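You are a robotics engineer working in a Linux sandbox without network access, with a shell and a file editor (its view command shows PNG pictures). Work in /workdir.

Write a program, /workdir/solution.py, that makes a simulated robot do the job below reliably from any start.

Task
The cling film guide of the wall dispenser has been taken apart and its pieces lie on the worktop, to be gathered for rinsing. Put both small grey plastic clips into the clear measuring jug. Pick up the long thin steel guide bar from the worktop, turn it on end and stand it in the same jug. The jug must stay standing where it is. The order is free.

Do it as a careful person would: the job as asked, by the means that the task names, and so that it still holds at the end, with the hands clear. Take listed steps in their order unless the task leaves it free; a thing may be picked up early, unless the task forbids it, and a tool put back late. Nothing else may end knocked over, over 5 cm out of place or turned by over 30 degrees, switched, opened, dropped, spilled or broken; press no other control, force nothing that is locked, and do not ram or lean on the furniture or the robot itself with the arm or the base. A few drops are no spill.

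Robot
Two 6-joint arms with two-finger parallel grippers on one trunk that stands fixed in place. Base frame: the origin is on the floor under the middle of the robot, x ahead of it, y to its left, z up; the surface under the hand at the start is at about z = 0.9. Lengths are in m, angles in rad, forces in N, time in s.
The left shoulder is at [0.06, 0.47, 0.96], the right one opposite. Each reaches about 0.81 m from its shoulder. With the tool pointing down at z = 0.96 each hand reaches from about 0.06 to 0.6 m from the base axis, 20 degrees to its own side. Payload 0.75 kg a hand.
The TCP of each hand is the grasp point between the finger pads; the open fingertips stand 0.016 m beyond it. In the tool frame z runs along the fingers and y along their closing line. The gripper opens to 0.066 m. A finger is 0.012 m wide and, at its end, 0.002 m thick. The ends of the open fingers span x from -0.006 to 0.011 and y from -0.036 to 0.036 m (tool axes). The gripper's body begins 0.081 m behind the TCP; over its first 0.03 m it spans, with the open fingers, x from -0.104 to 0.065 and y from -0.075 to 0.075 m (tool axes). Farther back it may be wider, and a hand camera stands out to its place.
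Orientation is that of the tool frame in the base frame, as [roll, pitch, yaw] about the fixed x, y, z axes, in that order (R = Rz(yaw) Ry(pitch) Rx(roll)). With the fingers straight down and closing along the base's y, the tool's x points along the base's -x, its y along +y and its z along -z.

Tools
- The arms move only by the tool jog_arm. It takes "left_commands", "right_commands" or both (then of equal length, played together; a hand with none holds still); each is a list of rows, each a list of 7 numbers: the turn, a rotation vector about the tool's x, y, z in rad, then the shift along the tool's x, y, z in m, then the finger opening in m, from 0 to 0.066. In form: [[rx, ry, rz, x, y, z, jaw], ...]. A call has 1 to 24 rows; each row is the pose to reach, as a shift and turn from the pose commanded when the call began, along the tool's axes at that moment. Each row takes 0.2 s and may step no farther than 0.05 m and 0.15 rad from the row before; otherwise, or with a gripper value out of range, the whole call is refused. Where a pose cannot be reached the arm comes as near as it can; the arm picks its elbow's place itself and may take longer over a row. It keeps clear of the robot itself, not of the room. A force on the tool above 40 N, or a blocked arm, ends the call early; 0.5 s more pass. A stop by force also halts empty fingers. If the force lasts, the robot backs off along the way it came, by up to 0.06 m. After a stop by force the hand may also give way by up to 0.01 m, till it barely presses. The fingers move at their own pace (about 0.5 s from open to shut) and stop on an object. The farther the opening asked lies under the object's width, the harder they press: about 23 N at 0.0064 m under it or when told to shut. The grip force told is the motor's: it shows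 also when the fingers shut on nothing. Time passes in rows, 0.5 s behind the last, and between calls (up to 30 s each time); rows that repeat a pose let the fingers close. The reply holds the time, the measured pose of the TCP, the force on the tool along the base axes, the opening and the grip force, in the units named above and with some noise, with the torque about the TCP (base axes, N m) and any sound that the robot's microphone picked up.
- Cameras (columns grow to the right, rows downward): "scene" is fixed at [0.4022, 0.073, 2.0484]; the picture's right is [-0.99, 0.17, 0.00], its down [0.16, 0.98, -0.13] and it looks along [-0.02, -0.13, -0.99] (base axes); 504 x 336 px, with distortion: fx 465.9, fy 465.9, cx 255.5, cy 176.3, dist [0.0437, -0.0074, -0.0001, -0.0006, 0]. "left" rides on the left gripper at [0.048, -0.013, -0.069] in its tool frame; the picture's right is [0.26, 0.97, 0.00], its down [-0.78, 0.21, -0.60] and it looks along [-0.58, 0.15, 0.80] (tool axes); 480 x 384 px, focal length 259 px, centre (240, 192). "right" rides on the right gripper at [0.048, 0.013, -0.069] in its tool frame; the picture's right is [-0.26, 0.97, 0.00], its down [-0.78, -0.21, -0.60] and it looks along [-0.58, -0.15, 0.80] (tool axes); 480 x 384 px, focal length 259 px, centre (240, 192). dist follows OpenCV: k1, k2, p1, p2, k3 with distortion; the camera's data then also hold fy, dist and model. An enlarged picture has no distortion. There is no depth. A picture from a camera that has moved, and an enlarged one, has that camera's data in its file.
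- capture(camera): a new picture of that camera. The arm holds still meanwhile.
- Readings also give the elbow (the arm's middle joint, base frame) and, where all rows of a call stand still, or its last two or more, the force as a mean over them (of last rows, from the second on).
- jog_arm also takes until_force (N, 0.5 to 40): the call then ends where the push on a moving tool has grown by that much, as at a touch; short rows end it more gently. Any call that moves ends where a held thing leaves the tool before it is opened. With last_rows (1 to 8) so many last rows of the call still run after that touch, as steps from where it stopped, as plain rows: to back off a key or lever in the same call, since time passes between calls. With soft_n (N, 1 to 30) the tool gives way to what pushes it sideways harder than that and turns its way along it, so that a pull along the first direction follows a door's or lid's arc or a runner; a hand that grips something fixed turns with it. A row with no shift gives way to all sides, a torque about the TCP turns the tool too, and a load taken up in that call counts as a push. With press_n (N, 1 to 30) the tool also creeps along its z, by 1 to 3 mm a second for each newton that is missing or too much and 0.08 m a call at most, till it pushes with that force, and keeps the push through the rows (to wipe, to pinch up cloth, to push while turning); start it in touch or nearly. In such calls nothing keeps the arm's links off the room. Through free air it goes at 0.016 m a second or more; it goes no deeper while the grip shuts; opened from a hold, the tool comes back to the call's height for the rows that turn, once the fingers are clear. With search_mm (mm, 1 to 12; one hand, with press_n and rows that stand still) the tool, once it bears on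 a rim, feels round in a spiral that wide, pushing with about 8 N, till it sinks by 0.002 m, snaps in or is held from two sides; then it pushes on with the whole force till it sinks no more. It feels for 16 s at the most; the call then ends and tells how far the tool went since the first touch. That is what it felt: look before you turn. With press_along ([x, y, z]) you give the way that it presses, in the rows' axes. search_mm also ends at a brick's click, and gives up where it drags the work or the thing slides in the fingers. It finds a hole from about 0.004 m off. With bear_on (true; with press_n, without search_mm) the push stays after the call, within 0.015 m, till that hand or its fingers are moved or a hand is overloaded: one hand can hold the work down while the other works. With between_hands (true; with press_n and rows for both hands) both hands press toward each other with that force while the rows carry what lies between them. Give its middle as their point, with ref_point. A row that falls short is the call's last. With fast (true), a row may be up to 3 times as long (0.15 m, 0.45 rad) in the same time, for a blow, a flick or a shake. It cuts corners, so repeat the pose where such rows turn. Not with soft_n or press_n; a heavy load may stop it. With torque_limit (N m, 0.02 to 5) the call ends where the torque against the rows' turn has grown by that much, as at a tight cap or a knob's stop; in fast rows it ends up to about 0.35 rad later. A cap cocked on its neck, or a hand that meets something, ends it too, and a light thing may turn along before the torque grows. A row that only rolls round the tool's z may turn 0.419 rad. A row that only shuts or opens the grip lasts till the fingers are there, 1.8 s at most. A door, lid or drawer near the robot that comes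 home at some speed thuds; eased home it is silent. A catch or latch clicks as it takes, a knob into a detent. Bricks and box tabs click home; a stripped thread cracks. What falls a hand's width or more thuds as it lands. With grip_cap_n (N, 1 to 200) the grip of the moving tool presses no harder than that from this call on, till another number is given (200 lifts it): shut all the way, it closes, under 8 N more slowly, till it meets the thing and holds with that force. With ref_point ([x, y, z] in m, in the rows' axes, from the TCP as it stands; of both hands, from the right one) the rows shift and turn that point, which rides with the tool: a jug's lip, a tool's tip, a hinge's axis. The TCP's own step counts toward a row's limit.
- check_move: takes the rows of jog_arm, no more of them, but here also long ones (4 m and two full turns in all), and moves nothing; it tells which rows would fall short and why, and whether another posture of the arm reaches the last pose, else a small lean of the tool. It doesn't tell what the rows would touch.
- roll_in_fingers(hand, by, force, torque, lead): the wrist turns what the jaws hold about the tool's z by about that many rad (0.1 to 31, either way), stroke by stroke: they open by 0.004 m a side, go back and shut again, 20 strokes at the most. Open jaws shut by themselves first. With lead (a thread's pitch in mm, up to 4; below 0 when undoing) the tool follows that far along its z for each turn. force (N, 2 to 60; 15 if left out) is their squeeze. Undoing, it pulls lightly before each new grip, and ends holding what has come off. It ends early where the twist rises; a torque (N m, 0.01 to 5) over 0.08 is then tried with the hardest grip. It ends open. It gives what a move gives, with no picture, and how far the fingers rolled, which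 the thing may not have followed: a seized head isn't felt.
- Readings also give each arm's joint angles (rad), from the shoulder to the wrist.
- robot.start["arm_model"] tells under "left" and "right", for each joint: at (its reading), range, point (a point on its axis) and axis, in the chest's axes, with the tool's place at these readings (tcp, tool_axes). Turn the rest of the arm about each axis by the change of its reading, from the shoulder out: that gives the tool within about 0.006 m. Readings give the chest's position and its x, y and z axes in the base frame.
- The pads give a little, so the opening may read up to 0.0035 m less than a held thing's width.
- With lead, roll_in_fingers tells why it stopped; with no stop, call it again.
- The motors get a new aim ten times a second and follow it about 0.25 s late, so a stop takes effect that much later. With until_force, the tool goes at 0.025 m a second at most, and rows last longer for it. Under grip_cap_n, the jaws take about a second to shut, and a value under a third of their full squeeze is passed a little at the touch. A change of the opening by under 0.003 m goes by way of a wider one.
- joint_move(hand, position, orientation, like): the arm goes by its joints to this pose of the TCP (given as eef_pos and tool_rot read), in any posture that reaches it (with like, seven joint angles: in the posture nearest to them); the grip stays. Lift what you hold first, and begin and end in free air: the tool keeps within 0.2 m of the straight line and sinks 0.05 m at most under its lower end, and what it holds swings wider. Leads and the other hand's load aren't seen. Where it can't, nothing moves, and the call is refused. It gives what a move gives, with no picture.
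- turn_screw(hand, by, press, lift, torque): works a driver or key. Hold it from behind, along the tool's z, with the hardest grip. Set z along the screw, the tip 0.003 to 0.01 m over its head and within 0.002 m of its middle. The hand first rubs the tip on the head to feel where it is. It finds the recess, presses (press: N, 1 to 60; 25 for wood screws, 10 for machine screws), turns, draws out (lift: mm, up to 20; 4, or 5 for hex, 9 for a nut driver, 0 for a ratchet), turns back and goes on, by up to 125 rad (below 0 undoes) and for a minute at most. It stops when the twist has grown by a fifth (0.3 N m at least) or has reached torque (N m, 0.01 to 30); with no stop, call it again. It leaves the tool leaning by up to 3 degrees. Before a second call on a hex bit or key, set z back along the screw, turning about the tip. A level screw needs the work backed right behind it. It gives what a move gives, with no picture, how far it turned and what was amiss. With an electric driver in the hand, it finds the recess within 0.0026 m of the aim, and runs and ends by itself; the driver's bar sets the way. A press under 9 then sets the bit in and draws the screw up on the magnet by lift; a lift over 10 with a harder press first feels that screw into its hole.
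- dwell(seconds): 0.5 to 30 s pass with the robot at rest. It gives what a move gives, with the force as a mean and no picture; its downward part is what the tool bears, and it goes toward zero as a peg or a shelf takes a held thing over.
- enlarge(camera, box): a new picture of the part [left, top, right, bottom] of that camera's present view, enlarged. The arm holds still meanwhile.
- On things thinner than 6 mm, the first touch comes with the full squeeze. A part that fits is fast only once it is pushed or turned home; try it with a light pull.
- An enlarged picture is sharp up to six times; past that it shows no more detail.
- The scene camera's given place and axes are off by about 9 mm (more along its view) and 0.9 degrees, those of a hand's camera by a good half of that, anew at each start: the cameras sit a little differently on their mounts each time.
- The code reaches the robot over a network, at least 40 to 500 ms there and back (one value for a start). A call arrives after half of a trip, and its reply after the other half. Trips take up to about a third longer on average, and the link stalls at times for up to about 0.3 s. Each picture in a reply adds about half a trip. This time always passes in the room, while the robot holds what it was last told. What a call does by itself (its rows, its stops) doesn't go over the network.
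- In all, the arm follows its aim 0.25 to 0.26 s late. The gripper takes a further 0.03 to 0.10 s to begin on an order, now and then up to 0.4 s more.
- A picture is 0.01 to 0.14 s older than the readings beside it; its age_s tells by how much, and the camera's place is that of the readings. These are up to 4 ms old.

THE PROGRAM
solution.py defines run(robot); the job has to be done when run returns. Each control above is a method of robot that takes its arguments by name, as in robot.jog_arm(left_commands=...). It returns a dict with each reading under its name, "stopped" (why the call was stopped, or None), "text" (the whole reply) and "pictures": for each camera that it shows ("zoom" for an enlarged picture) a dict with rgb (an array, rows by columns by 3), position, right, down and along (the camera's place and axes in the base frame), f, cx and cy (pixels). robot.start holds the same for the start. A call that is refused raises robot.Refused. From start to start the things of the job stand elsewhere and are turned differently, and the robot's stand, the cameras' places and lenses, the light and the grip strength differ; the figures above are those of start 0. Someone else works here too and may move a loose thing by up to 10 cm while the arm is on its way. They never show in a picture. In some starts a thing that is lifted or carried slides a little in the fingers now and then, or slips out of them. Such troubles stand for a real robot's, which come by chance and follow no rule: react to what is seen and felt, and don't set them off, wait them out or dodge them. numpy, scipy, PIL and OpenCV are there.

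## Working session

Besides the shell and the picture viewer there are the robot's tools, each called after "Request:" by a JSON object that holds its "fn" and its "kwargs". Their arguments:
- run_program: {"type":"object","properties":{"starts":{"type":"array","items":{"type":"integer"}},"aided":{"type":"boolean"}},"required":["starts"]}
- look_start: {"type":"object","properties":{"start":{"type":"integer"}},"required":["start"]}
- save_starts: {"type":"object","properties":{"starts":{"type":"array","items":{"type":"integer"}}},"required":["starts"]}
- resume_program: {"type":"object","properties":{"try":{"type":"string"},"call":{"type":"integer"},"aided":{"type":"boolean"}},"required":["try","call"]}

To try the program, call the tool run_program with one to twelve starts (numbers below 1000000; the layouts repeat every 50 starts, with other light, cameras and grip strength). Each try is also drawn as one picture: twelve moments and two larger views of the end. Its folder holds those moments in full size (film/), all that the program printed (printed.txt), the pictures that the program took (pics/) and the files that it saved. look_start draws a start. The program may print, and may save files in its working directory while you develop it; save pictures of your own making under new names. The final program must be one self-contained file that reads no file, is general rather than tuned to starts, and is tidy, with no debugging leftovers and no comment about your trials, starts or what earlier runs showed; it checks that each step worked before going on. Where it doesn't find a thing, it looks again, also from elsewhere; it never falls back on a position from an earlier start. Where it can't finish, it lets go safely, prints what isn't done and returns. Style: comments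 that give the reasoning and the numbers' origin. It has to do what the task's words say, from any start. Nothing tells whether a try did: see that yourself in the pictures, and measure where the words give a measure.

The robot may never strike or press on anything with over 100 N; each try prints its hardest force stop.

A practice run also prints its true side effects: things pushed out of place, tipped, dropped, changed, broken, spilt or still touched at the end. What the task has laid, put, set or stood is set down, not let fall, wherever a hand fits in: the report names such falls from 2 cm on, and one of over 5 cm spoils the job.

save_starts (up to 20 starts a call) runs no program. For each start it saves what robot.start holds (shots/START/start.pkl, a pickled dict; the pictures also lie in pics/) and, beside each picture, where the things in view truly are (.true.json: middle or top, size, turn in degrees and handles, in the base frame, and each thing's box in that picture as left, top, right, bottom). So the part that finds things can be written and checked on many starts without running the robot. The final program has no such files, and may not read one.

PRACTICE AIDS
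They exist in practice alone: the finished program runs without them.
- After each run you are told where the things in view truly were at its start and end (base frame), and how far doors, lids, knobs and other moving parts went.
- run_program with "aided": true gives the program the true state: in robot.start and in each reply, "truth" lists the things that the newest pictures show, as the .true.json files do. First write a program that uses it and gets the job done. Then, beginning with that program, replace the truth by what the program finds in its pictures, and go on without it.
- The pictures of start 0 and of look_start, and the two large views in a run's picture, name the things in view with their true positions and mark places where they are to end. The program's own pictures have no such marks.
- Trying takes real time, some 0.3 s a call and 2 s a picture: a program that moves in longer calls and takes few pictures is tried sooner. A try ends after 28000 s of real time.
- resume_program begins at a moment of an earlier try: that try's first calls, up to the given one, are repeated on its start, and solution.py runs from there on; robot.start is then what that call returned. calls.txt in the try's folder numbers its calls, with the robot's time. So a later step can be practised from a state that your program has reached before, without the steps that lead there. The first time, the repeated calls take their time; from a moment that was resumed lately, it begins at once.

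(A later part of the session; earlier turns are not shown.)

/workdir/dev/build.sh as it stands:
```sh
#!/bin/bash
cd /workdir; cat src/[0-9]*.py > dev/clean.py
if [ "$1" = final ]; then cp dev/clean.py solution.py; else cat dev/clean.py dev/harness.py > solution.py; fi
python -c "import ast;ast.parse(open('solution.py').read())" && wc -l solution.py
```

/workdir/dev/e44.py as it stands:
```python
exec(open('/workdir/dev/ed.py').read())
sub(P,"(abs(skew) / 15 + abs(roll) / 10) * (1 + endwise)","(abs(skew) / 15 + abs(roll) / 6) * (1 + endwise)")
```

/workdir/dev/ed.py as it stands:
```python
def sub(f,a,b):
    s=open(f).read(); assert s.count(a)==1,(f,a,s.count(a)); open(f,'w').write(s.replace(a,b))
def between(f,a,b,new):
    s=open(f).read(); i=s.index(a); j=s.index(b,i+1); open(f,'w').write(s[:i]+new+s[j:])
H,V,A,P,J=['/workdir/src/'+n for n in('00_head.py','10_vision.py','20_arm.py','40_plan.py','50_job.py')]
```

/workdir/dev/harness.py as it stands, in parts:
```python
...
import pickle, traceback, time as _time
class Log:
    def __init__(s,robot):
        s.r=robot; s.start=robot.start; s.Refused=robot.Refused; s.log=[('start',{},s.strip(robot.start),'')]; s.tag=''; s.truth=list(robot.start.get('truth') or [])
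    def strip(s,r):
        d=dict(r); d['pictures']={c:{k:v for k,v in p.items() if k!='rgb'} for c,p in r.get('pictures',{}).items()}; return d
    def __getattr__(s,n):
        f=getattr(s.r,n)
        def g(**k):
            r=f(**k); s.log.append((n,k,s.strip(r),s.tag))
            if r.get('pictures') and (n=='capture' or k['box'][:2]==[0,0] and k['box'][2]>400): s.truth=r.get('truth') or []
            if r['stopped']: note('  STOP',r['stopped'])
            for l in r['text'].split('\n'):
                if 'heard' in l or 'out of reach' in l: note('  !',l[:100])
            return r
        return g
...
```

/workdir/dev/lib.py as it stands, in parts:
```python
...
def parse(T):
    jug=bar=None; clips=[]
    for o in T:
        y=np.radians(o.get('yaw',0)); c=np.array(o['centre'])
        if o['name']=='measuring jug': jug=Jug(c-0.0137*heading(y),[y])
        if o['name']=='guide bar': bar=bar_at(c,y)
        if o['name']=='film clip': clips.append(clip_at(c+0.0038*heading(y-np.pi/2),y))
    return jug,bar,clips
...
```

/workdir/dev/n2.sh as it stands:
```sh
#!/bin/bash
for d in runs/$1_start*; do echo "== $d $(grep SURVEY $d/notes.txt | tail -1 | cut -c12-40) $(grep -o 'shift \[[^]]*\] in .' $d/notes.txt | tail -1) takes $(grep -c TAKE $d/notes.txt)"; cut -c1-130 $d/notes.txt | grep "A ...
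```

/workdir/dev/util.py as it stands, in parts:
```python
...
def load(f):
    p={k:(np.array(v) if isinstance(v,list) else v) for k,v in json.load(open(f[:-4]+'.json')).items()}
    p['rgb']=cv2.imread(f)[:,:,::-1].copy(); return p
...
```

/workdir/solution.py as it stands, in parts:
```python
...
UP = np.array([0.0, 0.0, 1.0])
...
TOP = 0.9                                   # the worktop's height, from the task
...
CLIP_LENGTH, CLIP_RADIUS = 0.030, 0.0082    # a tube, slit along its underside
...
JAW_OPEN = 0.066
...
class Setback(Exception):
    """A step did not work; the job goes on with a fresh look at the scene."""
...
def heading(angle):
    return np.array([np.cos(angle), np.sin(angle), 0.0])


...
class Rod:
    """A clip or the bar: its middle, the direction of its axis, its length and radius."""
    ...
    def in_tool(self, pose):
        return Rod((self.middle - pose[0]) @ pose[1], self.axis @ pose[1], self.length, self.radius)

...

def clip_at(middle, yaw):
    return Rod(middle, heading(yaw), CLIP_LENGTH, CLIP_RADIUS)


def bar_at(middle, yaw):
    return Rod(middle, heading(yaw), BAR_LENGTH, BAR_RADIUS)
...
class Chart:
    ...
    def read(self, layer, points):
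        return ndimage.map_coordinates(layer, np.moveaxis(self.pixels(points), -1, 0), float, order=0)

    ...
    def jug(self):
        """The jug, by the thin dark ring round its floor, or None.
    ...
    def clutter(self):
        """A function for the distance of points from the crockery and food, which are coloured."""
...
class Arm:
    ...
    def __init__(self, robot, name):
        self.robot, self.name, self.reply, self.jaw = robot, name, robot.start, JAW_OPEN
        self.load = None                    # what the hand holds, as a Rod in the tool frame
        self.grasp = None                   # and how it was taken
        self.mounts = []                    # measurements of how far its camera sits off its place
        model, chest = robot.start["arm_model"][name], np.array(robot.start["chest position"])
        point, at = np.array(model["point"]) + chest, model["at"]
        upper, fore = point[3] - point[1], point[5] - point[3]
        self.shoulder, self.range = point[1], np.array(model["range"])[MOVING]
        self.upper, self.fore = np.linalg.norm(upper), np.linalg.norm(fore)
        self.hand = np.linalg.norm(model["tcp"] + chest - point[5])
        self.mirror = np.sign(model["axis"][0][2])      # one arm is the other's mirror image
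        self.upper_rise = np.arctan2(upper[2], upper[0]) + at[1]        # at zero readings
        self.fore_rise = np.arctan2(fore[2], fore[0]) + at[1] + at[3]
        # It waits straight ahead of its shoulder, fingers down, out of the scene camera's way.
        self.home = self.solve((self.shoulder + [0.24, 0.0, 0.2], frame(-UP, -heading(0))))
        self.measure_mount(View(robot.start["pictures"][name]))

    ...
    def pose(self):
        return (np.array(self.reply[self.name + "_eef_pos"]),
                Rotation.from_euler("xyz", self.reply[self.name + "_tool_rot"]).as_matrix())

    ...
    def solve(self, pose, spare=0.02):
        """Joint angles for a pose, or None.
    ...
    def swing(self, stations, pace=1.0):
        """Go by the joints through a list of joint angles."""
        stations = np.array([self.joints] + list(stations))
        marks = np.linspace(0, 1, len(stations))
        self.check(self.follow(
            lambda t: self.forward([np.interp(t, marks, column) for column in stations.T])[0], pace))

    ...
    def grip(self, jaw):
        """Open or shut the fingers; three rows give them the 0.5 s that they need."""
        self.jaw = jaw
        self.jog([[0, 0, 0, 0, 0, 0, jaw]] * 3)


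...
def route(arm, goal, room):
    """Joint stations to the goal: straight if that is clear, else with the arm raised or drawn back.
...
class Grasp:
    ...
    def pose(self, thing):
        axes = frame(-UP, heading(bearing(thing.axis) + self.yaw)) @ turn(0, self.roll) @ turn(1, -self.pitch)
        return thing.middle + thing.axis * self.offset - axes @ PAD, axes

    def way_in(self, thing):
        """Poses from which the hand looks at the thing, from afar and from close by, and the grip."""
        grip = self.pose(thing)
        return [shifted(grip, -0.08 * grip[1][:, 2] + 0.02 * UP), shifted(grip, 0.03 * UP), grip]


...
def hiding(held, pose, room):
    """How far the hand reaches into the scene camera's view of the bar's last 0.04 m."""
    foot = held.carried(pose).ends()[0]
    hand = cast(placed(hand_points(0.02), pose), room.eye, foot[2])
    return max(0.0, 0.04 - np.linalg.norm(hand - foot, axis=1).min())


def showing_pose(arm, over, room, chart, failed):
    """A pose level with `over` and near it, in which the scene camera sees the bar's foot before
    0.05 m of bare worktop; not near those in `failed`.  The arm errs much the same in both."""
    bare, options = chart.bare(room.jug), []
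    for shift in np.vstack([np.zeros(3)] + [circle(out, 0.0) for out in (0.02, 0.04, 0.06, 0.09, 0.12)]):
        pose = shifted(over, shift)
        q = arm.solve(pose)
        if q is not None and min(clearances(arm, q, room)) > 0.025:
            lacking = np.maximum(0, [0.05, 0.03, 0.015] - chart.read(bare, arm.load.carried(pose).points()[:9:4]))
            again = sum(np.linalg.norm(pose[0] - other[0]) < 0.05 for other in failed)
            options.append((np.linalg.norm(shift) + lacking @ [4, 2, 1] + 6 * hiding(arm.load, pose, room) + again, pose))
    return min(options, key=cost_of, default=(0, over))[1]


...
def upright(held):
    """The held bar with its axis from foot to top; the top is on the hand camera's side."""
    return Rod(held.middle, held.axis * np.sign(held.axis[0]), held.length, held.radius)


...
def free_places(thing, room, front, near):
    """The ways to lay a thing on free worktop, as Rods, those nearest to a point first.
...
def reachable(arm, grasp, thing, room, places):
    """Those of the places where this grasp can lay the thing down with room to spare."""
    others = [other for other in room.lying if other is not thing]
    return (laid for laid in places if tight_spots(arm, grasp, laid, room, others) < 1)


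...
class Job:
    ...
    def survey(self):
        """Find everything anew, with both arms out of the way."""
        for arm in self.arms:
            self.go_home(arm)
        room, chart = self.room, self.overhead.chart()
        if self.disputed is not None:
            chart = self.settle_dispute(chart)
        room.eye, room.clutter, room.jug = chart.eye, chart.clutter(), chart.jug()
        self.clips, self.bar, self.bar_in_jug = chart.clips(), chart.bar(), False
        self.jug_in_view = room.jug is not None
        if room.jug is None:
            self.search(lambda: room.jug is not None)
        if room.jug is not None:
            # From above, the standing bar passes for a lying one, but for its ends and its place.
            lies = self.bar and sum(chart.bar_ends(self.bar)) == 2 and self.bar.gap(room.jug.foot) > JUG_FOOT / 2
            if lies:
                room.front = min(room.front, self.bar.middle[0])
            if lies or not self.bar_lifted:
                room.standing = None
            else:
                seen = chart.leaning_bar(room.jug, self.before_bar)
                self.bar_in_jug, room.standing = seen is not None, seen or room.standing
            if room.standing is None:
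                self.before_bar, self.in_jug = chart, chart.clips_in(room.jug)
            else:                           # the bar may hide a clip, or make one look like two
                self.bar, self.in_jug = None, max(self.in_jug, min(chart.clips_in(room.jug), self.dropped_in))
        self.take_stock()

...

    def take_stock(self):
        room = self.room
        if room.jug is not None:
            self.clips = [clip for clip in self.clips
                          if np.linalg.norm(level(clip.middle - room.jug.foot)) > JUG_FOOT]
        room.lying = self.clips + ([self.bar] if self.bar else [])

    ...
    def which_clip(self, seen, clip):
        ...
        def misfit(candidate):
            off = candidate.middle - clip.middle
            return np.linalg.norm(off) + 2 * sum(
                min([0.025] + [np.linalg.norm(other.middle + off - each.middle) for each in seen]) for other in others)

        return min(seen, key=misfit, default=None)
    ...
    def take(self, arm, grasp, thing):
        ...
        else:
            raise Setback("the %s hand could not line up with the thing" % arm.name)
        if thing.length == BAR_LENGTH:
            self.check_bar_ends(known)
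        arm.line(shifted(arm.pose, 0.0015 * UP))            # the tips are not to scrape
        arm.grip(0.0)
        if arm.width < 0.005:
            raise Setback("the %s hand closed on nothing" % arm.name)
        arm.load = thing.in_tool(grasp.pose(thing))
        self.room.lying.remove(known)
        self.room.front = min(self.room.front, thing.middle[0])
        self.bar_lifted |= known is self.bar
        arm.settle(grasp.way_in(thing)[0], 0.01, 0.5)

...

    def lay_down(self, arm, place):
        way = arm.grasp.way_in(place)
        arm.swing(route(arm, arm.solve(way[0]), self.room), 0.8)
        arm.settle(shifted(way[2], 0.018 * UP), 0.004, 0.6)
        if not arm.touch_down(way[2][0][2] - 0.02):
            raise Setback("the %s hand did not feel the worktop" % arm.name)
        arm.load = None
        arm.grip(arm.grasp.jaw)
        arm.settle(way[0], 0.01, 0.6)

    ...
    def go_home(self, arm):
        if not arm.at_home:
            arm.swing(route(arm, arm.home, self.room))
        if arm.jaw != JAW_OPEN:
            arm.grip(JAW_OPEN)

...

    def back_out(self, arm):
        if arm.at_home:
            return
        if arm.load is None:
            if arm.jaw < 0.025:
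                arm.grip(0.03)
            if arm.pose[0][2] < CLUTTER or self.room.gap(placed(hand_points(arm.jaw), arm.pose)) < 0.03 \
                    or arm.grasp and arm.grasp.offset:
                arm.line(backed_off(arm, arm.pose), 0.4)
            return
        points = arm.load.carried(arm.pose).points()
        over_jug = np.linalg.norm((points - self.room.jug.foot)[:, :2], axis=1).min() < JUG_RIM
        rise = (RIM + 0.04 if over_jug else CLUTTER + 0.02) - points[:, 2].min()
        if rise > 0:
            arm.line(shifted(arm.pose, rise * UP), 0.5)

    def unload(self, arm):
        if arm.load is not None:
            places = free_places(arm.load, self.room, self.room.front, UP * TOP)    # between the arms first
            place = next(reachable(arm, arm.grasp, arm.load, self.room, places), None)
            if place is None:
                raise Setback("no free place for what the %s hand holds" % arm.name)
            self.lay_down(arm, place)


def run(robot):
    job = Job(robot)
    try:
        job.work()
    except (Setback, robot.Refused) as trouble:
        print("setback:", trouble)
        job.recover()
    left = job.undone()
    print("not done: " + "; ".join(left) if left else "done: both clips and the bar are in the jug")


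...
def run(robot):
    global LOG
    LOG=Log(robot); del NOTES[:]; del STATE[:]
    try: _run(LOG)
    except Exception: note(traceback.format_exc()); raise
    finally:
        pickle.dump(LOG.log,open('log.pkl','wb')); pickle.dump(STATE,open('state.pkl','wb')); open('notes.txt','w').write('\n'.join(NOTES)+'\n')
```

Request:
{"fn": "run_program", "kwargs": {"starts": [189,239,110,52,124,77], "aided": true}}

```text
start 189: the program ran to its end; ended at 242 s after 205 calls; force stops 0; side effects: none; picture: runs/022_start189/film.png
truly, at the start (base frame, m): film clip middle [0.451, 0.153, 0.907], turned 34.0 degrees; measuring jug middle [0.687, -0.15, 0.972], turned 38.0 degrees; film clip middle [0.519, -0.052, 0.907], turned -110.0 degrees; guide bar middle [0.448, -0.131, 0.907], turned 87.0 degrees; film clip's sprung half middle [0.457, 0.145, 0.908], turned to -6.0 degrees (shut -6.0, open 28.0)
truly, at the end (base frame, m): film clip middle [0.647, -0.15, 0.915], turned 69.0 degrees; measuring jug middle [0.687, -0.152, 0.972], turned 35.0 degrees; film clip middle [0.711, -0.165, 0.91], turned 100.0 degrees; guide bar middle [0.618, -0.175, 1.057], turned 20.0 degrees
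truly, parts that move: film clip's sprung half turns from -6 (shut) to 28 (open) degrees: -6 at the start, -6 to -6 on the way, -6 at the end; film clip's sprung half turns from -6 (shut) to 28 (open) degrees: -6 at the start, -6 to -6 on the way, -6 at the end; film clip's sprung half turns from -6 (shut) to 28 (open) degrees: -6 at the start, -6 to -6 on the way, -6 at the end; top right kitchen unit drawer slides from 0 (shut) to 575 (open) mm: 0 at the start, 0 to 0 on the way, 0 at the end; second right kitchen unit drawer slides from 0 (shut) to 575 (open) mm: 0 at the start, 0 to 0 on the way, 0 at the end; film clip's sprung half turns from -6 (shut) to 28 (open) degrees: -6.1 at the start, -6.1 to -6.1 on the way, -6.1 at the end; film clip's sprung half turns from -6 (shut) to 28 (open) degrees: -6.1 at the start, -6.1 to -6.1 on the way, -6.1 at the end; film clip's sprung half turns from -6 (shut) to 28 (open) degrees: -6.1 at the start, -6.1 to -6.1 on the way, -6.1 at the end
done: both clips and the bar are in the jug

start 239: the program ran to its end; ended at 254 s after 196 calls; force stops 0; side effects: none; picture: runs/022_start239/film.png
truly, at the start (base frame, m): film clip middle [0.451, 0.153, 0.907], turned 34.0 degrees; measuring jug middle [0.687, -0.15, 0.972], turned 38.0 degrees; film clip middle [0.519, -0.052, 0.907], turned -110.0 degrees; guide bar middle [0.448, -0.131, 0.907], turned 87.0 degrees; film clip's sprung half middle [0.457, 0.145, 0.908], turned to -6.0 degrees (shut -6.0, open 28.0)
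truly, at the end (base frame, m): film clip middle [0.663, -0.171, 0.91], turned -84.0 degrees; measuring jug middle [0.685, -0.15, 0.972], turned 38.0 degrees; guide bar middle [0.617, -0.165, 1.058], turned 1.0 degrees
truly, parts that move: film clip's sprung half turns from -6 (shut) to 28 (open) degrees: -6 at the start, -6 to -6 on the way, -6 at the end; film clip's sprung half turns from -6 (shut) to 28 (open) degrees: -6 at the start, -6 to -6 on the way, -6 at the end; film clip's sprung half turns from -6 (shut) to 28 (open) degrees: -6 at the start, -6 to -6 on the way, -6 at the end; top right kitchen unit drawer slides from 0 (shut) to 575 (open) mm: 0 at the start, 0 to 0 on the way, 0 at the end; second right kitchen unit drawer slides from 0 (shut) to 575 (open) mm: 0 at the start, 0 to 0 on the way, 0 at the end; film clip's sprung half turns from -6 (shut) to 28 (open) degrees: -6.1 at the start, -6.1 to -6.1 on the way, -6.1 at the end; film clip's sprung half turns from -6 (shut) to 28 (open) degrees: -6.1 at the start, -6.1 to -6.1 on the way, -6.1 at the end; film clip's sprung half turns from -6 (shut) to 28 (open) degrees: -6.1 at the start, -6.1 to -6.1 on the way, -6.1 at the end
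done: both clips and the bar are in the jug

start 110: the program ran to its end; ended at 230 s after 161 calls; force stops 0; side effects: none; picture: runs/022_start110/film.png
truly, at the start (base frame, m): film clip middle [0.315, 0.147, 0.907], turned 12.0 degrees; measuring jug middle [0.573, -0.105, 0.972], turned 78.0 degrees; film clip middle [0.446, -0.135, 0.907], turned 139.0 degrees; guide bar middle [0.374, -0.06, 0.907], turned -81.0 degrees; lid middle [0.59, 0.45, 0.959], turned -84.0 degrees; food box middle [0.59, 0.45, 0.93], turned -84.0 degrees; cherry tomato middle [0.594, -0.341, 0.922], turned -10.0 degrees; cherry tomato middle [0.61, -0.368, 0.922], turned -90.0 degrees; cereal bowl middle [0.61, -0.35, 0.934], turned -90.0 degrees; tomato middle [0.63, -0.56, 0.931], turned -90.0 degrees; film clip's sprung half middle [0.317, 0.138, 0.908], turned to -6.0 degrees (shut -6.0, open 28.0); side plate middle [0.62, -0.57, 0.91], turned -70.0 degrees; bread roll middle [0.59, 0.27, 0.923]; cherry tomato middle [0.626, -0.341, 0.922], turned -50.0 degrees; film clip's sprung half middle [0.453, -0.128, 0.908], turned to -6.0 degrees (shut -6.0, open 28.0)
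truly, at the end (base frame, m): film clip middle [0.573, -0.107, 0.91], turned 45.0 degrees; measuring jug middle [0.572, -0.105, 0.972], turned 79.0 degrees; film clip middle [0.558, -0.142, 0.91], turned -167.0 degrees; guide bar middle [0.513, -0.131, 1.058], turned -168.0 degrees; lid middle [0.59, 0.45, 0.959], turned -84.0 degrees; food box middle [0.59, 0.45, 0.93], turned -84.0 degrees; cherry tomato middle [0.594, -0.341, 0.922], turned -10.0 degrees; cherry tomato middle [0.61, -0.368, 0.922], turned -90.0 degrees; cereal bowl middle [0.61, -0.35, 0.934], turned -90.0 degrees; tomato middle [0.63, -0.56, 0.931], turned -90.0 degrees; side plate middle [0.62, -0.57, 0.91], turned -70.0 degrees; bread roll middle [0.59, 0.27, 0.923]; cherry tomato middle [0.626, -0.341, 0.922], turned -50.0 degrees
truly, parts that move: film clip's sprung half turns from -6 (shut) to 28 (open) degrees: -6 at the start, -6 to -6 on the way, -6 at the end; film clip's sprung half turns from -6 (shut) to 28 (open) degrees: -6 at the start, -6 to -6 on the way, -6 at the end; film clip's sprung half turns from -6 (shut) to 28 (open) degrees: -6 at the start, -6 to -6 on the way, -6 at the end; film clip's sprung half turns from -6 (shut) to 28 (open) degrees: -6 at the start, -6 to -6 on the way, -6 at the end; film clip's sprung half turns from -6 (shut) to 28 (open) degrees: -6.1 at the start, -6.1 to -6.1 on the way, -6.1 at the end; film clip's sprung half turns from -6 (shut) to 28 (open) degrees: -6.1 at the start, -6.1 to -6.1 on the way, -6.1 at the end; film clip's sprung half turns from -6 (shut) to 28 (open) degrees: -6.1 at the start, -6.1 to -6.1 on the way, -6.1 at the end; film clip's sprung half turns from -6 (shut) to 28 (open) degrees: -6.1 at the start, -6.1 to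 -6.1 on the way, -6.1 at the end
setback: the right hand does not find the thing where it lay
done: both clips and the bar are in the jug

start 52: the program ran to its end; ended at 197 s after 195 calls; force stops 0; side effects: none; picture: runs/022_start52/film.png
truly, at the start (base frame, m): film clip middle [0.324, 0.171, 0.907], turned 7.0 degrees; measuring jug middle [0.599, 0.047, 0.972], turned 41.0 degrees; film clip middle [0.321, 0.057, 0.907], turned 112.0 degrees; guide bar middle [0.368, -0.09, 0.907], turned 97.0 degrees; lid middle [0.64, 0.5, 0.959], turned -84.0 degrees; film clip's sprung half middle [0.325, 0.162, 0.908], turned to -6.0 degrees (shut -6.0, open 28.0); food box middle [0.64, 0.5, 0.93], turned -84.0 degrees; bread roll middle [0.64, 0.32, 0.923]; tomato middle [0.68, -0.51, 0.931], turned -90.0 degrees; side plate middle [0.67, -0.52, 0.91], turned -70.0 degrees
truly, at the end (base frame, m): film clip middle [0.564, 0.037, 0.91], turned 176.0 degrees; measuring jug middle [0.598, 0.048, 0.972], turned 41.0 degrees; film clip middle [0.617, 0.01, 0.914], turned 44.0 degrees; guide bar middle [0.554, 0.087, 1.061], turned 122.0 degrees; tomato middle [0.68, -0.51, 0.931], turned -90.0 degrees; side plate middle [0.67, -0.52, 0.91], turned -70.0 degrees; bread roll middle [0.64, 0.32, 0.923]
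truly, parts that move: film clip's sprung half turns from -6 (shut) to 28 (open) degrees: -6 at the start, -6 to -6 on the way, -6 at the end; film clip's sprung half turns from -6 (shut) to 28 (open) degrees: -6 at the start, -6 to -6 on the way, -6 at the end; film clip's sprung half turns from -6 (shut) to 28 (open) degrees: -6 at the start, -6 to -6 on the way, -6 at the end; top right kitchen unit drawer slides from 0 (shut) to 575 (open) mm: 0 at the start, 0 to 0 on the way, 0 at the end; film clip's sprung half turns from -6 (shut) to 28 (open) degrees: -6 at the start, -6 to -6 on the way, -6 at the end; top left kitchen unit drawer slides from 0 (shut) to 575 (open) mm: 0 at the start, 0 to 0 on the way, 0 at the end; film clip's sprung half turns from -6 (shut) to 28 (open) degrees: -6 at the start, -6 to -6 on the way, -6 at the end; film clip's sprung half turns from -6 (shut) to 28 (open) degrees: -6.1 at the start, -6.1 to -6.1 on the way, -6.1 at the end
setback: the left hand does not find the thing where it lay
done: both clips and the bar are in the jug

start 124: the program ran to its end; ended at 195 s after 154 calls; force stops 0; side effects: none; picture: runs/022_start124/film.png
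truly, at the start (base frame, m): film clip middle [0.259, 0.093, 0.907], turned -82.0 degrees; measuring jug middle [0.543, -0.067, 0.972], turned 23.0 degrees; film clip middle [0.265, -0.238, 0.907], turned 46.0 degrees; guide bar middle [0.367, 0.017, 0.907], turned -91.0 degrees; film clip's sprung half middle [0.272, -0.245, 0.908], turned to -6.0 degrees (shut -6.0, open 28.0); lid middle [0.59, 0.45, 0.959], turned -84.0 degrees; food box middle [0.59, 0.45, 0.93], turned -84.0 degrees; cherry tomato middle [0.594, -0.341, 0.922], turned -10.0 degrees; cherry tomato middle [0.61, -0.368, 0.922], turned -90.0 degrees; cereal bowl middle [0.61, -0.35, 0.934], turned -90.0 degrees; tomato middle [0.63, -0.56, 0.931], turned -90.0 degrees; side plate middle [0.62, -0.57, 0.91], turned -70.0 degrees; cherry tomato middle [0.626, -0.341, 0.922], turned -50.0 degrees; bread roll middle [0.59, 0.27, 0.923]
truly, at the end (base frame, m): film clip middle [0.536, -0.042, 0.911], turned -80.0 degrees; measuring jug middle [0.543, -0.067, 0.972], turned 23.0 degrees; guide bar middle [0.47, -0.088, 1.055], turned -171.0 degrees; lid middle [0.59, 0.45, 0.959], turned -84.0 degrees; food box middle [0.59, 0.45, 0.93], turned -84.0 degrees; cherry tomato middle [0.594, -0.341, 0.922], turned -10.0 degrees; cherry tomato middle [0.61, -0.368, 0.922], turned -90.0 degrees; cereal bowl middle [0.61, -0.35, 0.934], turned -90.0 degrees; tomato middle [0.63, -0.56, 0.931], turned -90.0 degrees; side plate middle [0.62, -0.57, 0.91], turned -70.0 degrees; bread roll middle [0.59, 0.27, 0.923]; cherry tomato middle [0.626, -0.341, 0.922], turned -50.0 degrees
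truly, parts that move: film clip's sprung half turns from -6 (shut) to 28 (open) degrees: -6 at the start, -6 to -6 on the way, -6 at the end; film clip's sprung half turns from -6 (shut) to 28 (open) degrees: -6 at the start, -6 to -6 on the way, -6 at the end; film clip's sprung half turns from -6 (shut) to 28 (open) degrees: -6 at the start, -6 to -6 on the way, -6 at the end; top right kitchen unit drawer slides from 0 (shut) to 575 (open) mm: 0 at the start, 0 to 0 on the way, 0 at the end; second right kitchen unit drawer slides from 0 (shut) to 575 (open) mm: 0 at the start, 0 to 0 on the way, 0 at the end; film clip's sprung half turns from -6 (shut) to 28 (open) degrees: -6.1 at the start, -6.1 to -6.1 on the way, -6.1 at the end; film clip's sprung half turns from -6 (shut) to 28 (open) degrees: -6.1 at the start, -6.1 to -6.1 on the way, -6.1 at the end; film clip's sprung half turns from -6 (shut) to 28 (open) degrees: -6.1 at the start, -6.1 to -6.1 on the way, -6.1 at the end
setback: the right hand does not find the thing where it lay
done: both clips and the bar are in the jug

start 77: the program ran to its end; ended at 217 s after 145 calls; force stops 0; side effects: none; picture: runs/022_start77/film.png
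truly, at the start (base frame, m): film clip middle [0.273, -0.093, 0.907], turned -27.0 degrees; measuring jug middle [0.54, -0.131, 0.972], turned -34.0 degrees; film clip middle [0.295, 0.0, 0.907], turned -37.0 degrees; guide bar middle [0.356, -0.119, 0.907], turned -85.0 degrees; lid middle [0.59, 0.45, 0.959], turned -84.0 degrees; food box middle [0.59, 0.45, 0.93], turned -84.0 degrees; cherry tomato middle [0.594, -0.341, 0.922], turned -10.0 degrees; cherry tomato middle [0.61, -0.368, 0.922], turned -90.0 degrees; cereal bowl middle [0.61, -0.35, 0.934], turned -90.0 degrees; tomato middle [0.63, -0.56, 0.931], turned -90.0 degrees; side plate middle [0.62, -0.57, 0.91], turned -70.0 degrees; cherry tomato middle [0.626, -0.341, 0.922], turned -50.0 degrees; bread roll middle [0.59, 0.27, 0.923]; top left kitchen unit drawer middle [0.521, 0.445, 0.777], slid to 0.0 (shut 0.0, open 0.575); film clip's sprung half middle [0.269, -0.101, 0.908], turned to -6.0 degrees (shut -6.0, open 28.0)
truly, at the end (base frame, m): measuring jug middle [0.54, -0.132, 0.972], turned -34.0 degrees; guide bar middle [0.495, -0.171, 1.058], turned -125.0 degrees; lid middle [0.59, 0.45, 0.959], turned -84.0 degrees; food box middle [0.59, 0.45, 0.93], turned -84.0 degrees; cherry tomato middle [0.594, -0.341, 0.922], turned -10.0 degrees; cereal bowl middle [0.61, -0.35, 0.934], turned -90.0 degrees; cherry tomato middle [0.61, -0.368, 0.922], turned -90.0 degrees; tomato middle [0.63, -0.56, 0.931], turned -90.0 degrees; bread roll middle [0.59, 0.27, 0.923]; side plate middle [0.62, -0.57, 0.91], turned -70.0 degrees; cherry tomato middle [0.626, -0.341, 0.922], turned -50.0 degrees; top left kitchen unit drawer middle [0.521, 0.445, 0.777], slid to 0.0 (shut 0.0, open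 0.575)
truly, parts that move: top left kitchen unit drawer slides from 0 (shut) to 575 (open) mm: 0 at the start, 0 to 0 on the way, 0 at the end; film clip's sprung half turns from -6 (shut) to 28 (open) degrees: -6 at the start, -6 to -6 on the way, -6 at the end; film clip's sprung half turns from -6 (shut) to 28 (open) degrees: -6 at the start, -6 to -6 on the way, -6 at the end; film clip's sprung half turns from -6 (shut) to 28 (open) degrees: -6 at the start, -6 to -6 on the way, -6 at the end; top right kitchen unit drawer slides from 0 (shut) to 575 (open) mm: 0 at the start, 0 to 0 on the way, 0 at the end; second right kitchen unit drawer slides from 0 (shut) to 575 (open) mm: 0 at the start, 0 to 0 on the way, 0 at the end; film clip's sprung half turns from -6 (shut) to 28 (open) degrees: -6.1 at the start, -6.1 to -6.1 on the way, -6.1 at the end; film clip's sprung half turns from -6 (shut) to 28 (open) degrees: -6.1 at the start, -6.1 to -6.1 on the way, -6.1 at the end
done: both clips and the bar are in the jug
```

```bash
cd /workdir && dev/n2.sh 022; tail -3 runs/022_start77/notes.txt | cut -c1-250; ls runs/022_start77 runs/022_start77/film
```

```text
== runs/022_start110 jug [567, -117] [-2, 1] bar N shift [-5, 3] in 2 takes 4
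148   AT FLOOR foot(side,lat,z) [-23, 5, 4] rim r 21 lean 17
== runs/022_start124 jug [525, -76] [-6, -4] bar N shift [3, 7] in 2 takes 4
142   AT FLOOR foot(side,lat,z) [-12, -7, 4] rim r 35 lean 18
== runs/022_start189 jug [675, -157] [0, 3] bar No shift [1, -11] in 2 takes 4
 81 LAY_DOWN
191   AT FLOOR foot(side,lat,z) [-14, 0, 4] rim r 29 lean 17
== runs/022_start239 jug [671, -156] [-3, 2] bar N shift [10, -7] in 2 takes 4
 69 LAY_DOWN
182   AT FLOOR foot(side,lat,z) [-15, 0, 4] rim r 31 lean 18
== runs/022_start52 jug [586, 33] [-1, -6] bar No shift [-5, 8] in 2 takes 4
181   AT FLOOR foot(side,lat,z) [-20, 2, 5] rim r 26 lean 18
== runs/022_start77 jug [527, -131] [-2, -7] bar  shift [-6, 13] in 2 takes 3
131   AT FLOOR foot(side,lat,z) [-11, 2, 4] rim r 35 lean 18
130   touch True over lowest 35
131   AT FLOOR foot(side,lat,z) [-11, 2, 4] rim r 35 lean 18
146 SURVEY jug [527, -131] [-2, -7] bar None None clips [] true [[550, -151, 912], [509, -98, 910]] shift [-6, 13] in 2 standing True
runs/022_start77:
calls.txt
film
film.png
log.pkl
notes.txt
pics
printed.txt
solution.py
state.pkl

runs/022_start77/film:
00_0s.png
01_21s.png
02_41s.png
03_54s.png
04_77s.png
05_88s.png
06_105s.png
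07_119s.png
08_147s.png
09_168s.png
10_203s.png
11_217s.png
```

View /workdir/runs/022_start77/film.png

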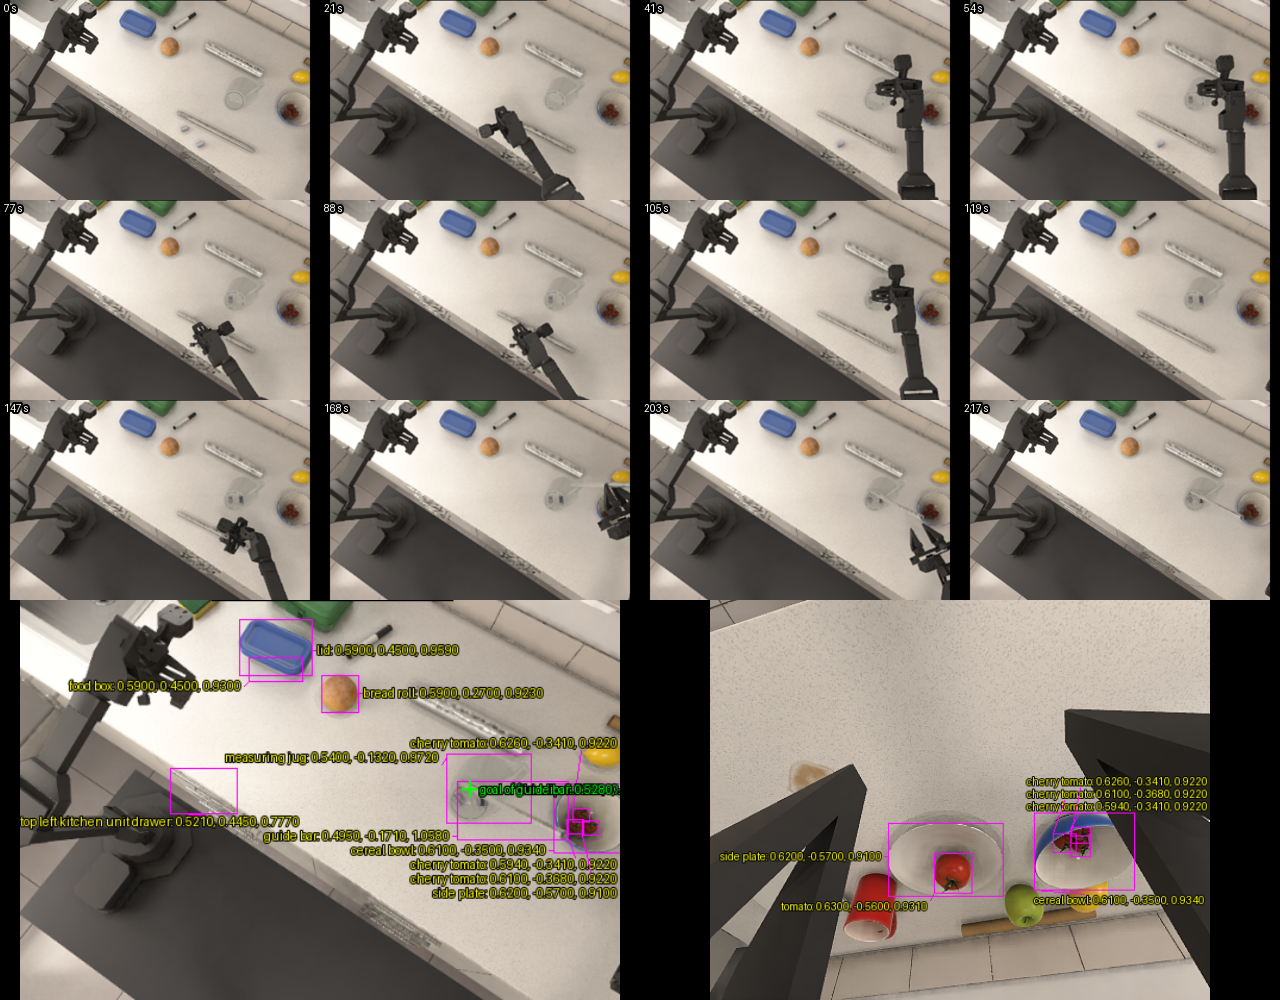

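```bash
cd /workdir && cat > dev/s2.py <<'E'
import glob,pickle,numpy as np,collections
res=collections.defaultdict(list)
for f in sorted(glob.glob('runs/0*_start*/log.pkl')):
    try: L=pickle.load(open(f,'rb'))
    except Exception as e: continue
    last=None
    for c in L[::-1]:
        T=c[2].get('truth') if isinstance(c[2],dict) else None
        if T:
            b=[o for o in T if o['name']=='guide bar']
            if b: last=b[0];break
    if last and last['centre'][2]>1.0: res[f[5:8]].append(round(90-abs(last.get('tilt') or 0)))
for k in res: print(k,res[k])
print(last)
E
python dev/s2.py; ls runs | sed 's/_start.*//' | uniq -c | tr '\n' ' '
```

```text
005 [-33]
006 [-32]
010 [-32, 13, -32, -33, -32, -33]
011 [-33]
012 [-33, -10, -34, -32, -33]
013 [-32, -33, -31, -33, -33, -32]
014 [-32, -33, -33, -33, -33, -33, -33, -33]
015 [-32, -19, -26, -33, -31, -33, -33, -33, -33]
016 [-34, -33, -32, -33, -33, -33, -32, -31, -33, -27]
017 [-32, -33, -33, -32, -27, -32]
018 [-32, -33, -33, -33]
019 [-21, -33, -33, -30, -31]
020 [-33, -27, -31, -33, -19, -24, -34, -33, -32, -33]
021 [-34, -31, -33, -32, -33, -32, -28, -30, -33, -33]
022 [-33, -35, -32, -32, -30, -33]
{'name': 'guide bar', 'centre': [0.495, -0.171, 1.058], 'size': [0.367, 0.014, 0.014], 'yaw': -125.0, 'tilt': 123, 'foot_top_z': [0.901, 1.215]}
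      1 003       1 004       1 005       1 006       8 007       1 008       1 009       6 010       2 011       6 012       6 013       8 014      10 015      10 016       6 017       4 018       5 019      10 020      10 021       6 022 
```

```bash
cd /workdir && cat > dev/e45.py <<'E'
exec(open('/workdir/dev/ed.py').read())
sub(A,"""        self.grasp = None                   # and how it was taken
""","""        self.grasp, self.source = None, None    # how it was taken, and how it lay then
""")
sub(J,"""        arm.load = thing.in_tool(grasp.pose(thing))
""","""        arm.load, arm.source = thing.in_tool(grasp.pose(thing)), thing
""")
sub(J,'''        """Find everything anew, with both arms out of the way."""
        for arm in self.arms:
            self.go_home(arm)
''','''        """Find everything anew, with both hands empty and out of the way."""
        for arm in self.arms:
            self.unload(arm)
            self.go_home(arm)
''')
sub(J,"""        if arm.jaw != JAW_OPEN:
            arm.grip(JAW_OPEN)""","""        if arm.load is None and arm.jaw != JAW_OPEN:
            arm.grip(JAW_OPEN)""")
between(J,"    def unload(self, arm):","\n\ndef run(robot)",'''    def unload(self, arm):
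        """Lay down what the hand holds: between the arms, where both get at it, or else where it lay."""
        if arm.load is not None:
            places = free_places(arm.load, self.room, self.room.front, UP * TOP)
            self.lay_down(arm, next(reachable(arm, arm.grasp, arm.load, self.room, places), arm.source))
''')
sub(J,"""        way = arm.grasp.way_in(place)
        arm.swing(route(arm, arm.solve(way[0]), self.room), 0.8)""","""        way = arm.grasp.way_in(place)
        arm.swing(route(arm, arm.solve(way[0], 0.0), self.room), 0.8)""")
sub(J,'''    def back_out(self, arm):
''','''    def back_out(self, arm):
        """Draw an empty hand back from whatever it is near; lift a load over the jug and the clutter."""
''')
sub(J,'''    def lay_down(self, arm, place):
''','''    def lay_down(self, arm, place):
        """Lower the load until it bears on the worktop, and only then let go."""
''')
sub(J,'''    def take_stock(self):
''','''    def take_stock(self):
        """Note what lies on the worktop; a clip within the jug's foot is in the jug."""
''')
E
python dev/e45.py && dev/build.sh final && awk 'length>118{print FILENAME": "FNR": "length}' src/*.py; python -m pyflakes solution.py 2>&1 | head; grep -n -i "start\b\|trial\|run \|tried\|test" solution.py | cut -c1-150
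```

```text
1566 solution.py
src/40_plan.py: 220: 122
src/50_job.py: 157: 119
python3.13: No module named pyflakes
260:    Rows run along x and columns along y.  Each pixel is told as its difference from the bare
322:            box = tuple(slice(max(0, side.start - 12), side.stop + 12) for side in box)
333:            points = self.spot(np.argwhere(part) + [box[0].start, box[1].start])
429:        `ends` also those that run on past it (the worktop's edge).  `step` is the search's grid
534:        if best[0] < 0.6 or bare[best[1]] < 0.016:          # the bar may run on unseen from there
571:        self.size = np.array(robot.start["pictures"]["scene"]["rgb"].shape[1::-1])
623:        self.robot, self.name, self.reply, self.jaw = robot, name, robot.start, JAW_OPEN
627:        model, chest = robot.start["arm_model"][name], np.array(robot.start["chest position"])
638:        self.measure_mount(View(robot.start["pictures"][name]))
668:        Only the posture of the start is used (elbow up, wrist bent one way by 0.25 rad or more),
729:        """Run along path(0..1), a pose; returns why the move was stopped, or None.
739:        run = np.concatenate([[0], np.cumsum(steps)])
760:        start = self.pose
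761:        self.check(self.follow(lambda t: pose_between(start, goal, t), pace))
863:    start, options, tried = arm.joints, [[goal]], []
866:        options += [[start + part * (goal - start) + up, goal] for part in (0.5, 0.2, 0.8)]
867:        options.append([start + up, goal + up, goal])
873:            tried.append((shortfall(arm, stations, room, 0.045), stations))
874:            if tried[-1][0] <= 0:
876:    _, stations = min(tried, key=cost_of)
1092:    so a far place needs a tool that leans from the start: the best grasp of each kind is tried.
1124:        self.tried = []                     # (place, arm, grasp) of every failed try, and this one
1190:            self.tried.pop()                # the grasp is not at fault
1296:        return [(arm, grasp) for place, arm, grasp in self.tried if np.linalg.norm(place - thing.middle) < 0.015]
1299:        """Extra cost for what has been tried on a thing at this place before: try another way."""
1361:        self.tried.pop()
1369:        self.tried.append((thing.middle, arm, grasp))
```

```bash
cd /workdir && cat > dev/e46.py <<'E'
exec(open('/workdir/dev/ed.py').read())
sub(P,"""            options.append((np.linalg.norm(shift) + lacking @ [4, 2, 1] + 6 * hiding(arm.load, pose, room) + again, pose))
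""","""            cost = np.linalg.norm(shift) + lacking @ [4, 2, 1] + 6 * hiding(arm.load, pose, room) + again
            options.append((cost, pose))
""")
sub(J,"""            return np.linalg.norm(off) + 2 * sum(
                min([0.025] + [np.linalg.norm(other.middle + off - each.middle) for each in seen]) for other in others)
""","""            misses = [[np.linalg.norm(other.middle + off - each.middle) for each in seen] for other in others]
            return np.linalg.norm(off) + 2 * sum(min(0.025, *miss) for miss in misses)
""")
sub(A,"Only the posture of the start is used (elbow up,","Only one posture is used (elbow up,")
sub(P,"so a far place needs a tool that leans from the start: the best grasp of each kind is tried.",
      "so a far place needs a tool that leans all along: the best grasp of each kind is weighed.")
E
python dev/e46.py && dev/build.sh final && awk 'length>118{print FILENAME": "FNR": "length}' src/*.py; sed -n 664,672p solution.py
python - <<'E'
import ast,builtins,re
src=open('/workdir/solution.py').read(); t=ast.parse(src)
defs=[n.name for n in ast.walk(t) if isinstance(n,(ast.FunctionDef,ast.ClassDef))]
tops=[e.id for n in t.body if isinstance(n,ast.Assign) for tg in n.targets for e in ast.walk(tg) if isinstance(e,ast.Name)]
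imps=[(a.asname or a.name) for n in t.body if isinstance(n,(ast.Import,ast.ImportFrom)) for a in n.names]
attrs={n.attr for n in ast.walk(t) if isinstance(n,ast.Attribute) and isinstance(n.ctx,ast.Store)}
loads={n.id for n in ast.walk(t) if isinstance(n,ast.Name) and isinstance(n.ctx,ast.Load)}|{n.attr for n in ast.walk(t) if isinstance(n,ast.Attribute) and isinstance(n.ctx,ast.Load)}
print('unused:',[d for d in defs+tops+imps+list(attrs) if d not in loads])
print('open/truth:',re.findall(r'open\(|truth|pickle|imwrite',src))
E
```

```text
1567 solution.py

    def solve(self, pose, spare=0.02):
        """Joint angles for a pose, or None.

        Only one posture is used (elbow up, wrist bent one way by 0.25 rad or more),
        so that no path crosses a singular pose.  `spare` of the reach, and a like part of each
        joint's range, is kept for corrections.
        """
        wrist = pose[0] - pose[1][:, 2] * self.hand - self.shoulder
unused: ['clip_at', '__init__', '__init__', '__init__', '__init__', '__init__', '__init__', '__init__', '__init__', '__init__']
open/truth: []
```

```bash
cd /workdir && cat > dev/e47.py <<'E'
exec(open('/workdir/dev/ed.py').read())
sub(H,"""def clip_at(middle, yaw):
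    return Rod(middle, heading(yaw), CLIP_LENGTH, CLIP_RADIUS)


""","")
sub('/workdir/dev/harness.py',"class Log:","def clip_at(middle, yaw): return Rod(middle, heading(yaw), CLIP_LENGTH, CLIP_RADIUS)\nclass Log:")
sub(A,"""        Only one posture is used (elbow up, wrist bent one way by 0.25 rad or more),
        so that no path crosses a singular pose.  `spare` of the reach, and a like part of each
        joint's range, is kept for corrections.""","""        Only one posture is used (elbow up, wrist bent one way by 0.25 rad or more), so that no
        path crosses a singular pose.  `spare` of the reach, and a like part of each joint's
        range, is kept for corrections.""")
E
python dev/e47.py && dev/build.sh && cat >> solution.py <<'E'

# injection: first put_in_jug and first stand_in_jug fail while holding, and no free place is offered
_n={'put_in_jug':0,'stand_in_jug':0}
def _fail(name):
    f=getattr(Job,name)
    def g(self,arm):
        _n[name]+=1
        if _n[name]==1:
            if name=='stand_in_jug': arm.load=upright(arm.load)
            raise Setback('injected')
        return f(self,arm)
    setattr(Job,name,g)
for k in _n: _fail(k)
def free_places(*a): return iter(())
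E
```

```text
1652 solution.py
```

Request:
{"fn": "run_program", "kwargs": {"starts": [103], "aided": true}}

```text
start 103: the program ran to its end; ended at 237 s after 202 calls; force stops 0; side effects: none; picture: runs/023_start103/film.png
truly, at the start (base frame, m): film clip middle [0.278, -0.008, 0.907], turned -16.0 degrees; measuring jug middle [0.532, 0.104, 0.972], turned -102.0 degrees; film clip middle [0.242, -0.204, 0.907], turned 146.0 degrees; guide bar middle [0.396, 0.017, 0.907], turned 83.0 degrees; lid middle [0.59, 0.5, 0.959], turned -84.0 degrees; food box middle [0.59, 0.5, 0.93], turned -84.0 degrees; film clip's sprung half middle [0.248, -0.196, 0.908], turned to -6.0 degrees (shut -6.0, open 28.0); bread roll middle [0.59, 0.32, 0.923]; tomato middle [0.63, -0.51, 0.931], turned -90.0 degrees; side plate middle [0.62, -0.52, 0.91], turned -70.0 degrees; cherry tomato middle [0.594, -0.291, 0.922], turned -10.0 degrees; cherry tomato middle [0.61, -0.318, 0.922], turned -90.0 degrees; cereal bowl middle [0.61, -0.3, 0.934], turned -90.0 degrees; top left kitchen unit drawer middle [0.521, 0.495, 0.777], slid to 0.0 (shut 0.0, open 0.575); cherry tomato middle [0.626, -0.291, 0.922], turned -50.0 degrees
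truly, at the end (base frame, m): film clip middle [0.523, 0.106, 0.91], turned -46.0 degrees; measuring jug middle [0.532, 0.104, 0.972], turned -102.0 degrees; film clip middle [0.242, -0.204, 0.907], turned 146.0 degrees; guide bar middle [0.485, 0.091, 1.058], turned 32.0 degrees; lid middle [0.59, 0.5, 0.959], turned -84.0 degrees; food box middle [0.59, 0.5, 0.93], turned -84.0 degrees; film clip's sprung half middle [0.248, -0.196, 0.908], turned to -6.0 degrees (shut -6.0, open 28.0); tomato middle [0.63, -0.51, 0.931], turned -90.0 degrees; bread roll middle [0.59, 0.32, 0.923]; side plate middle [0.62, -0.52, 0.91], turned -70.0 degrees; cherry tomato middle [0.594, -0.291, 0.922], turned -10.0 degrees; cherry tomato middle [0.61, -0.318, 0.922], turned -90.0 degrees; cereal bowl middle [0.61, -0.3, 0.934], turned -90.0 degrees; top left kitchen unit drawer middle [0.521, 0.495, 0.777], slid to 0.0 (shut 0.0, open 0.575)
truly, parts that move: film clip's sprung half turns from -6 (shut) to 28 (open) degrees: -6 at the start, -6 to -6 on the way, -6 at the end; top left kitchen unit drawer slides from 0 (shut) to 575 (open) mm: 0 at the start, 0 to 0 on the way, 0 at the end; film clip's sprung half turns from -6 (shut) to 28 (open) degrees: -6 at the start, -6 to -6 on the way, -6 at the end; film clip's sprung half turns from -6 (shut) to 28 (open) degrees: -6 at the start, -6 to -6 on the way, -6 at the end; top right kitchen unit drawer slides from 0 (shut) to 575 (open) mm: 0 at the start, 0 to 0 on the way, 0 at the end; film clip's sprung half turns from -6 (shut) to 28 (open) degrees: -6 at the start, -6 to -6 on the way, -6 at the end; second right kitchen unit drawer slides from 0 (shut) to 575 (open) mm: 0 at the start, 0 to 0 on the way, 0 at the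 end; film clip's sprung half turns from -6 (shut) to 28 (open) degrees: -6.1 at the start, -6.1 to -6.1 on the way, -6.1 at the end
setback: the left hand does not find the thing where it lay
setback: injected
setback: injected
not done: 1 of the 2 clips seen in the jug
```

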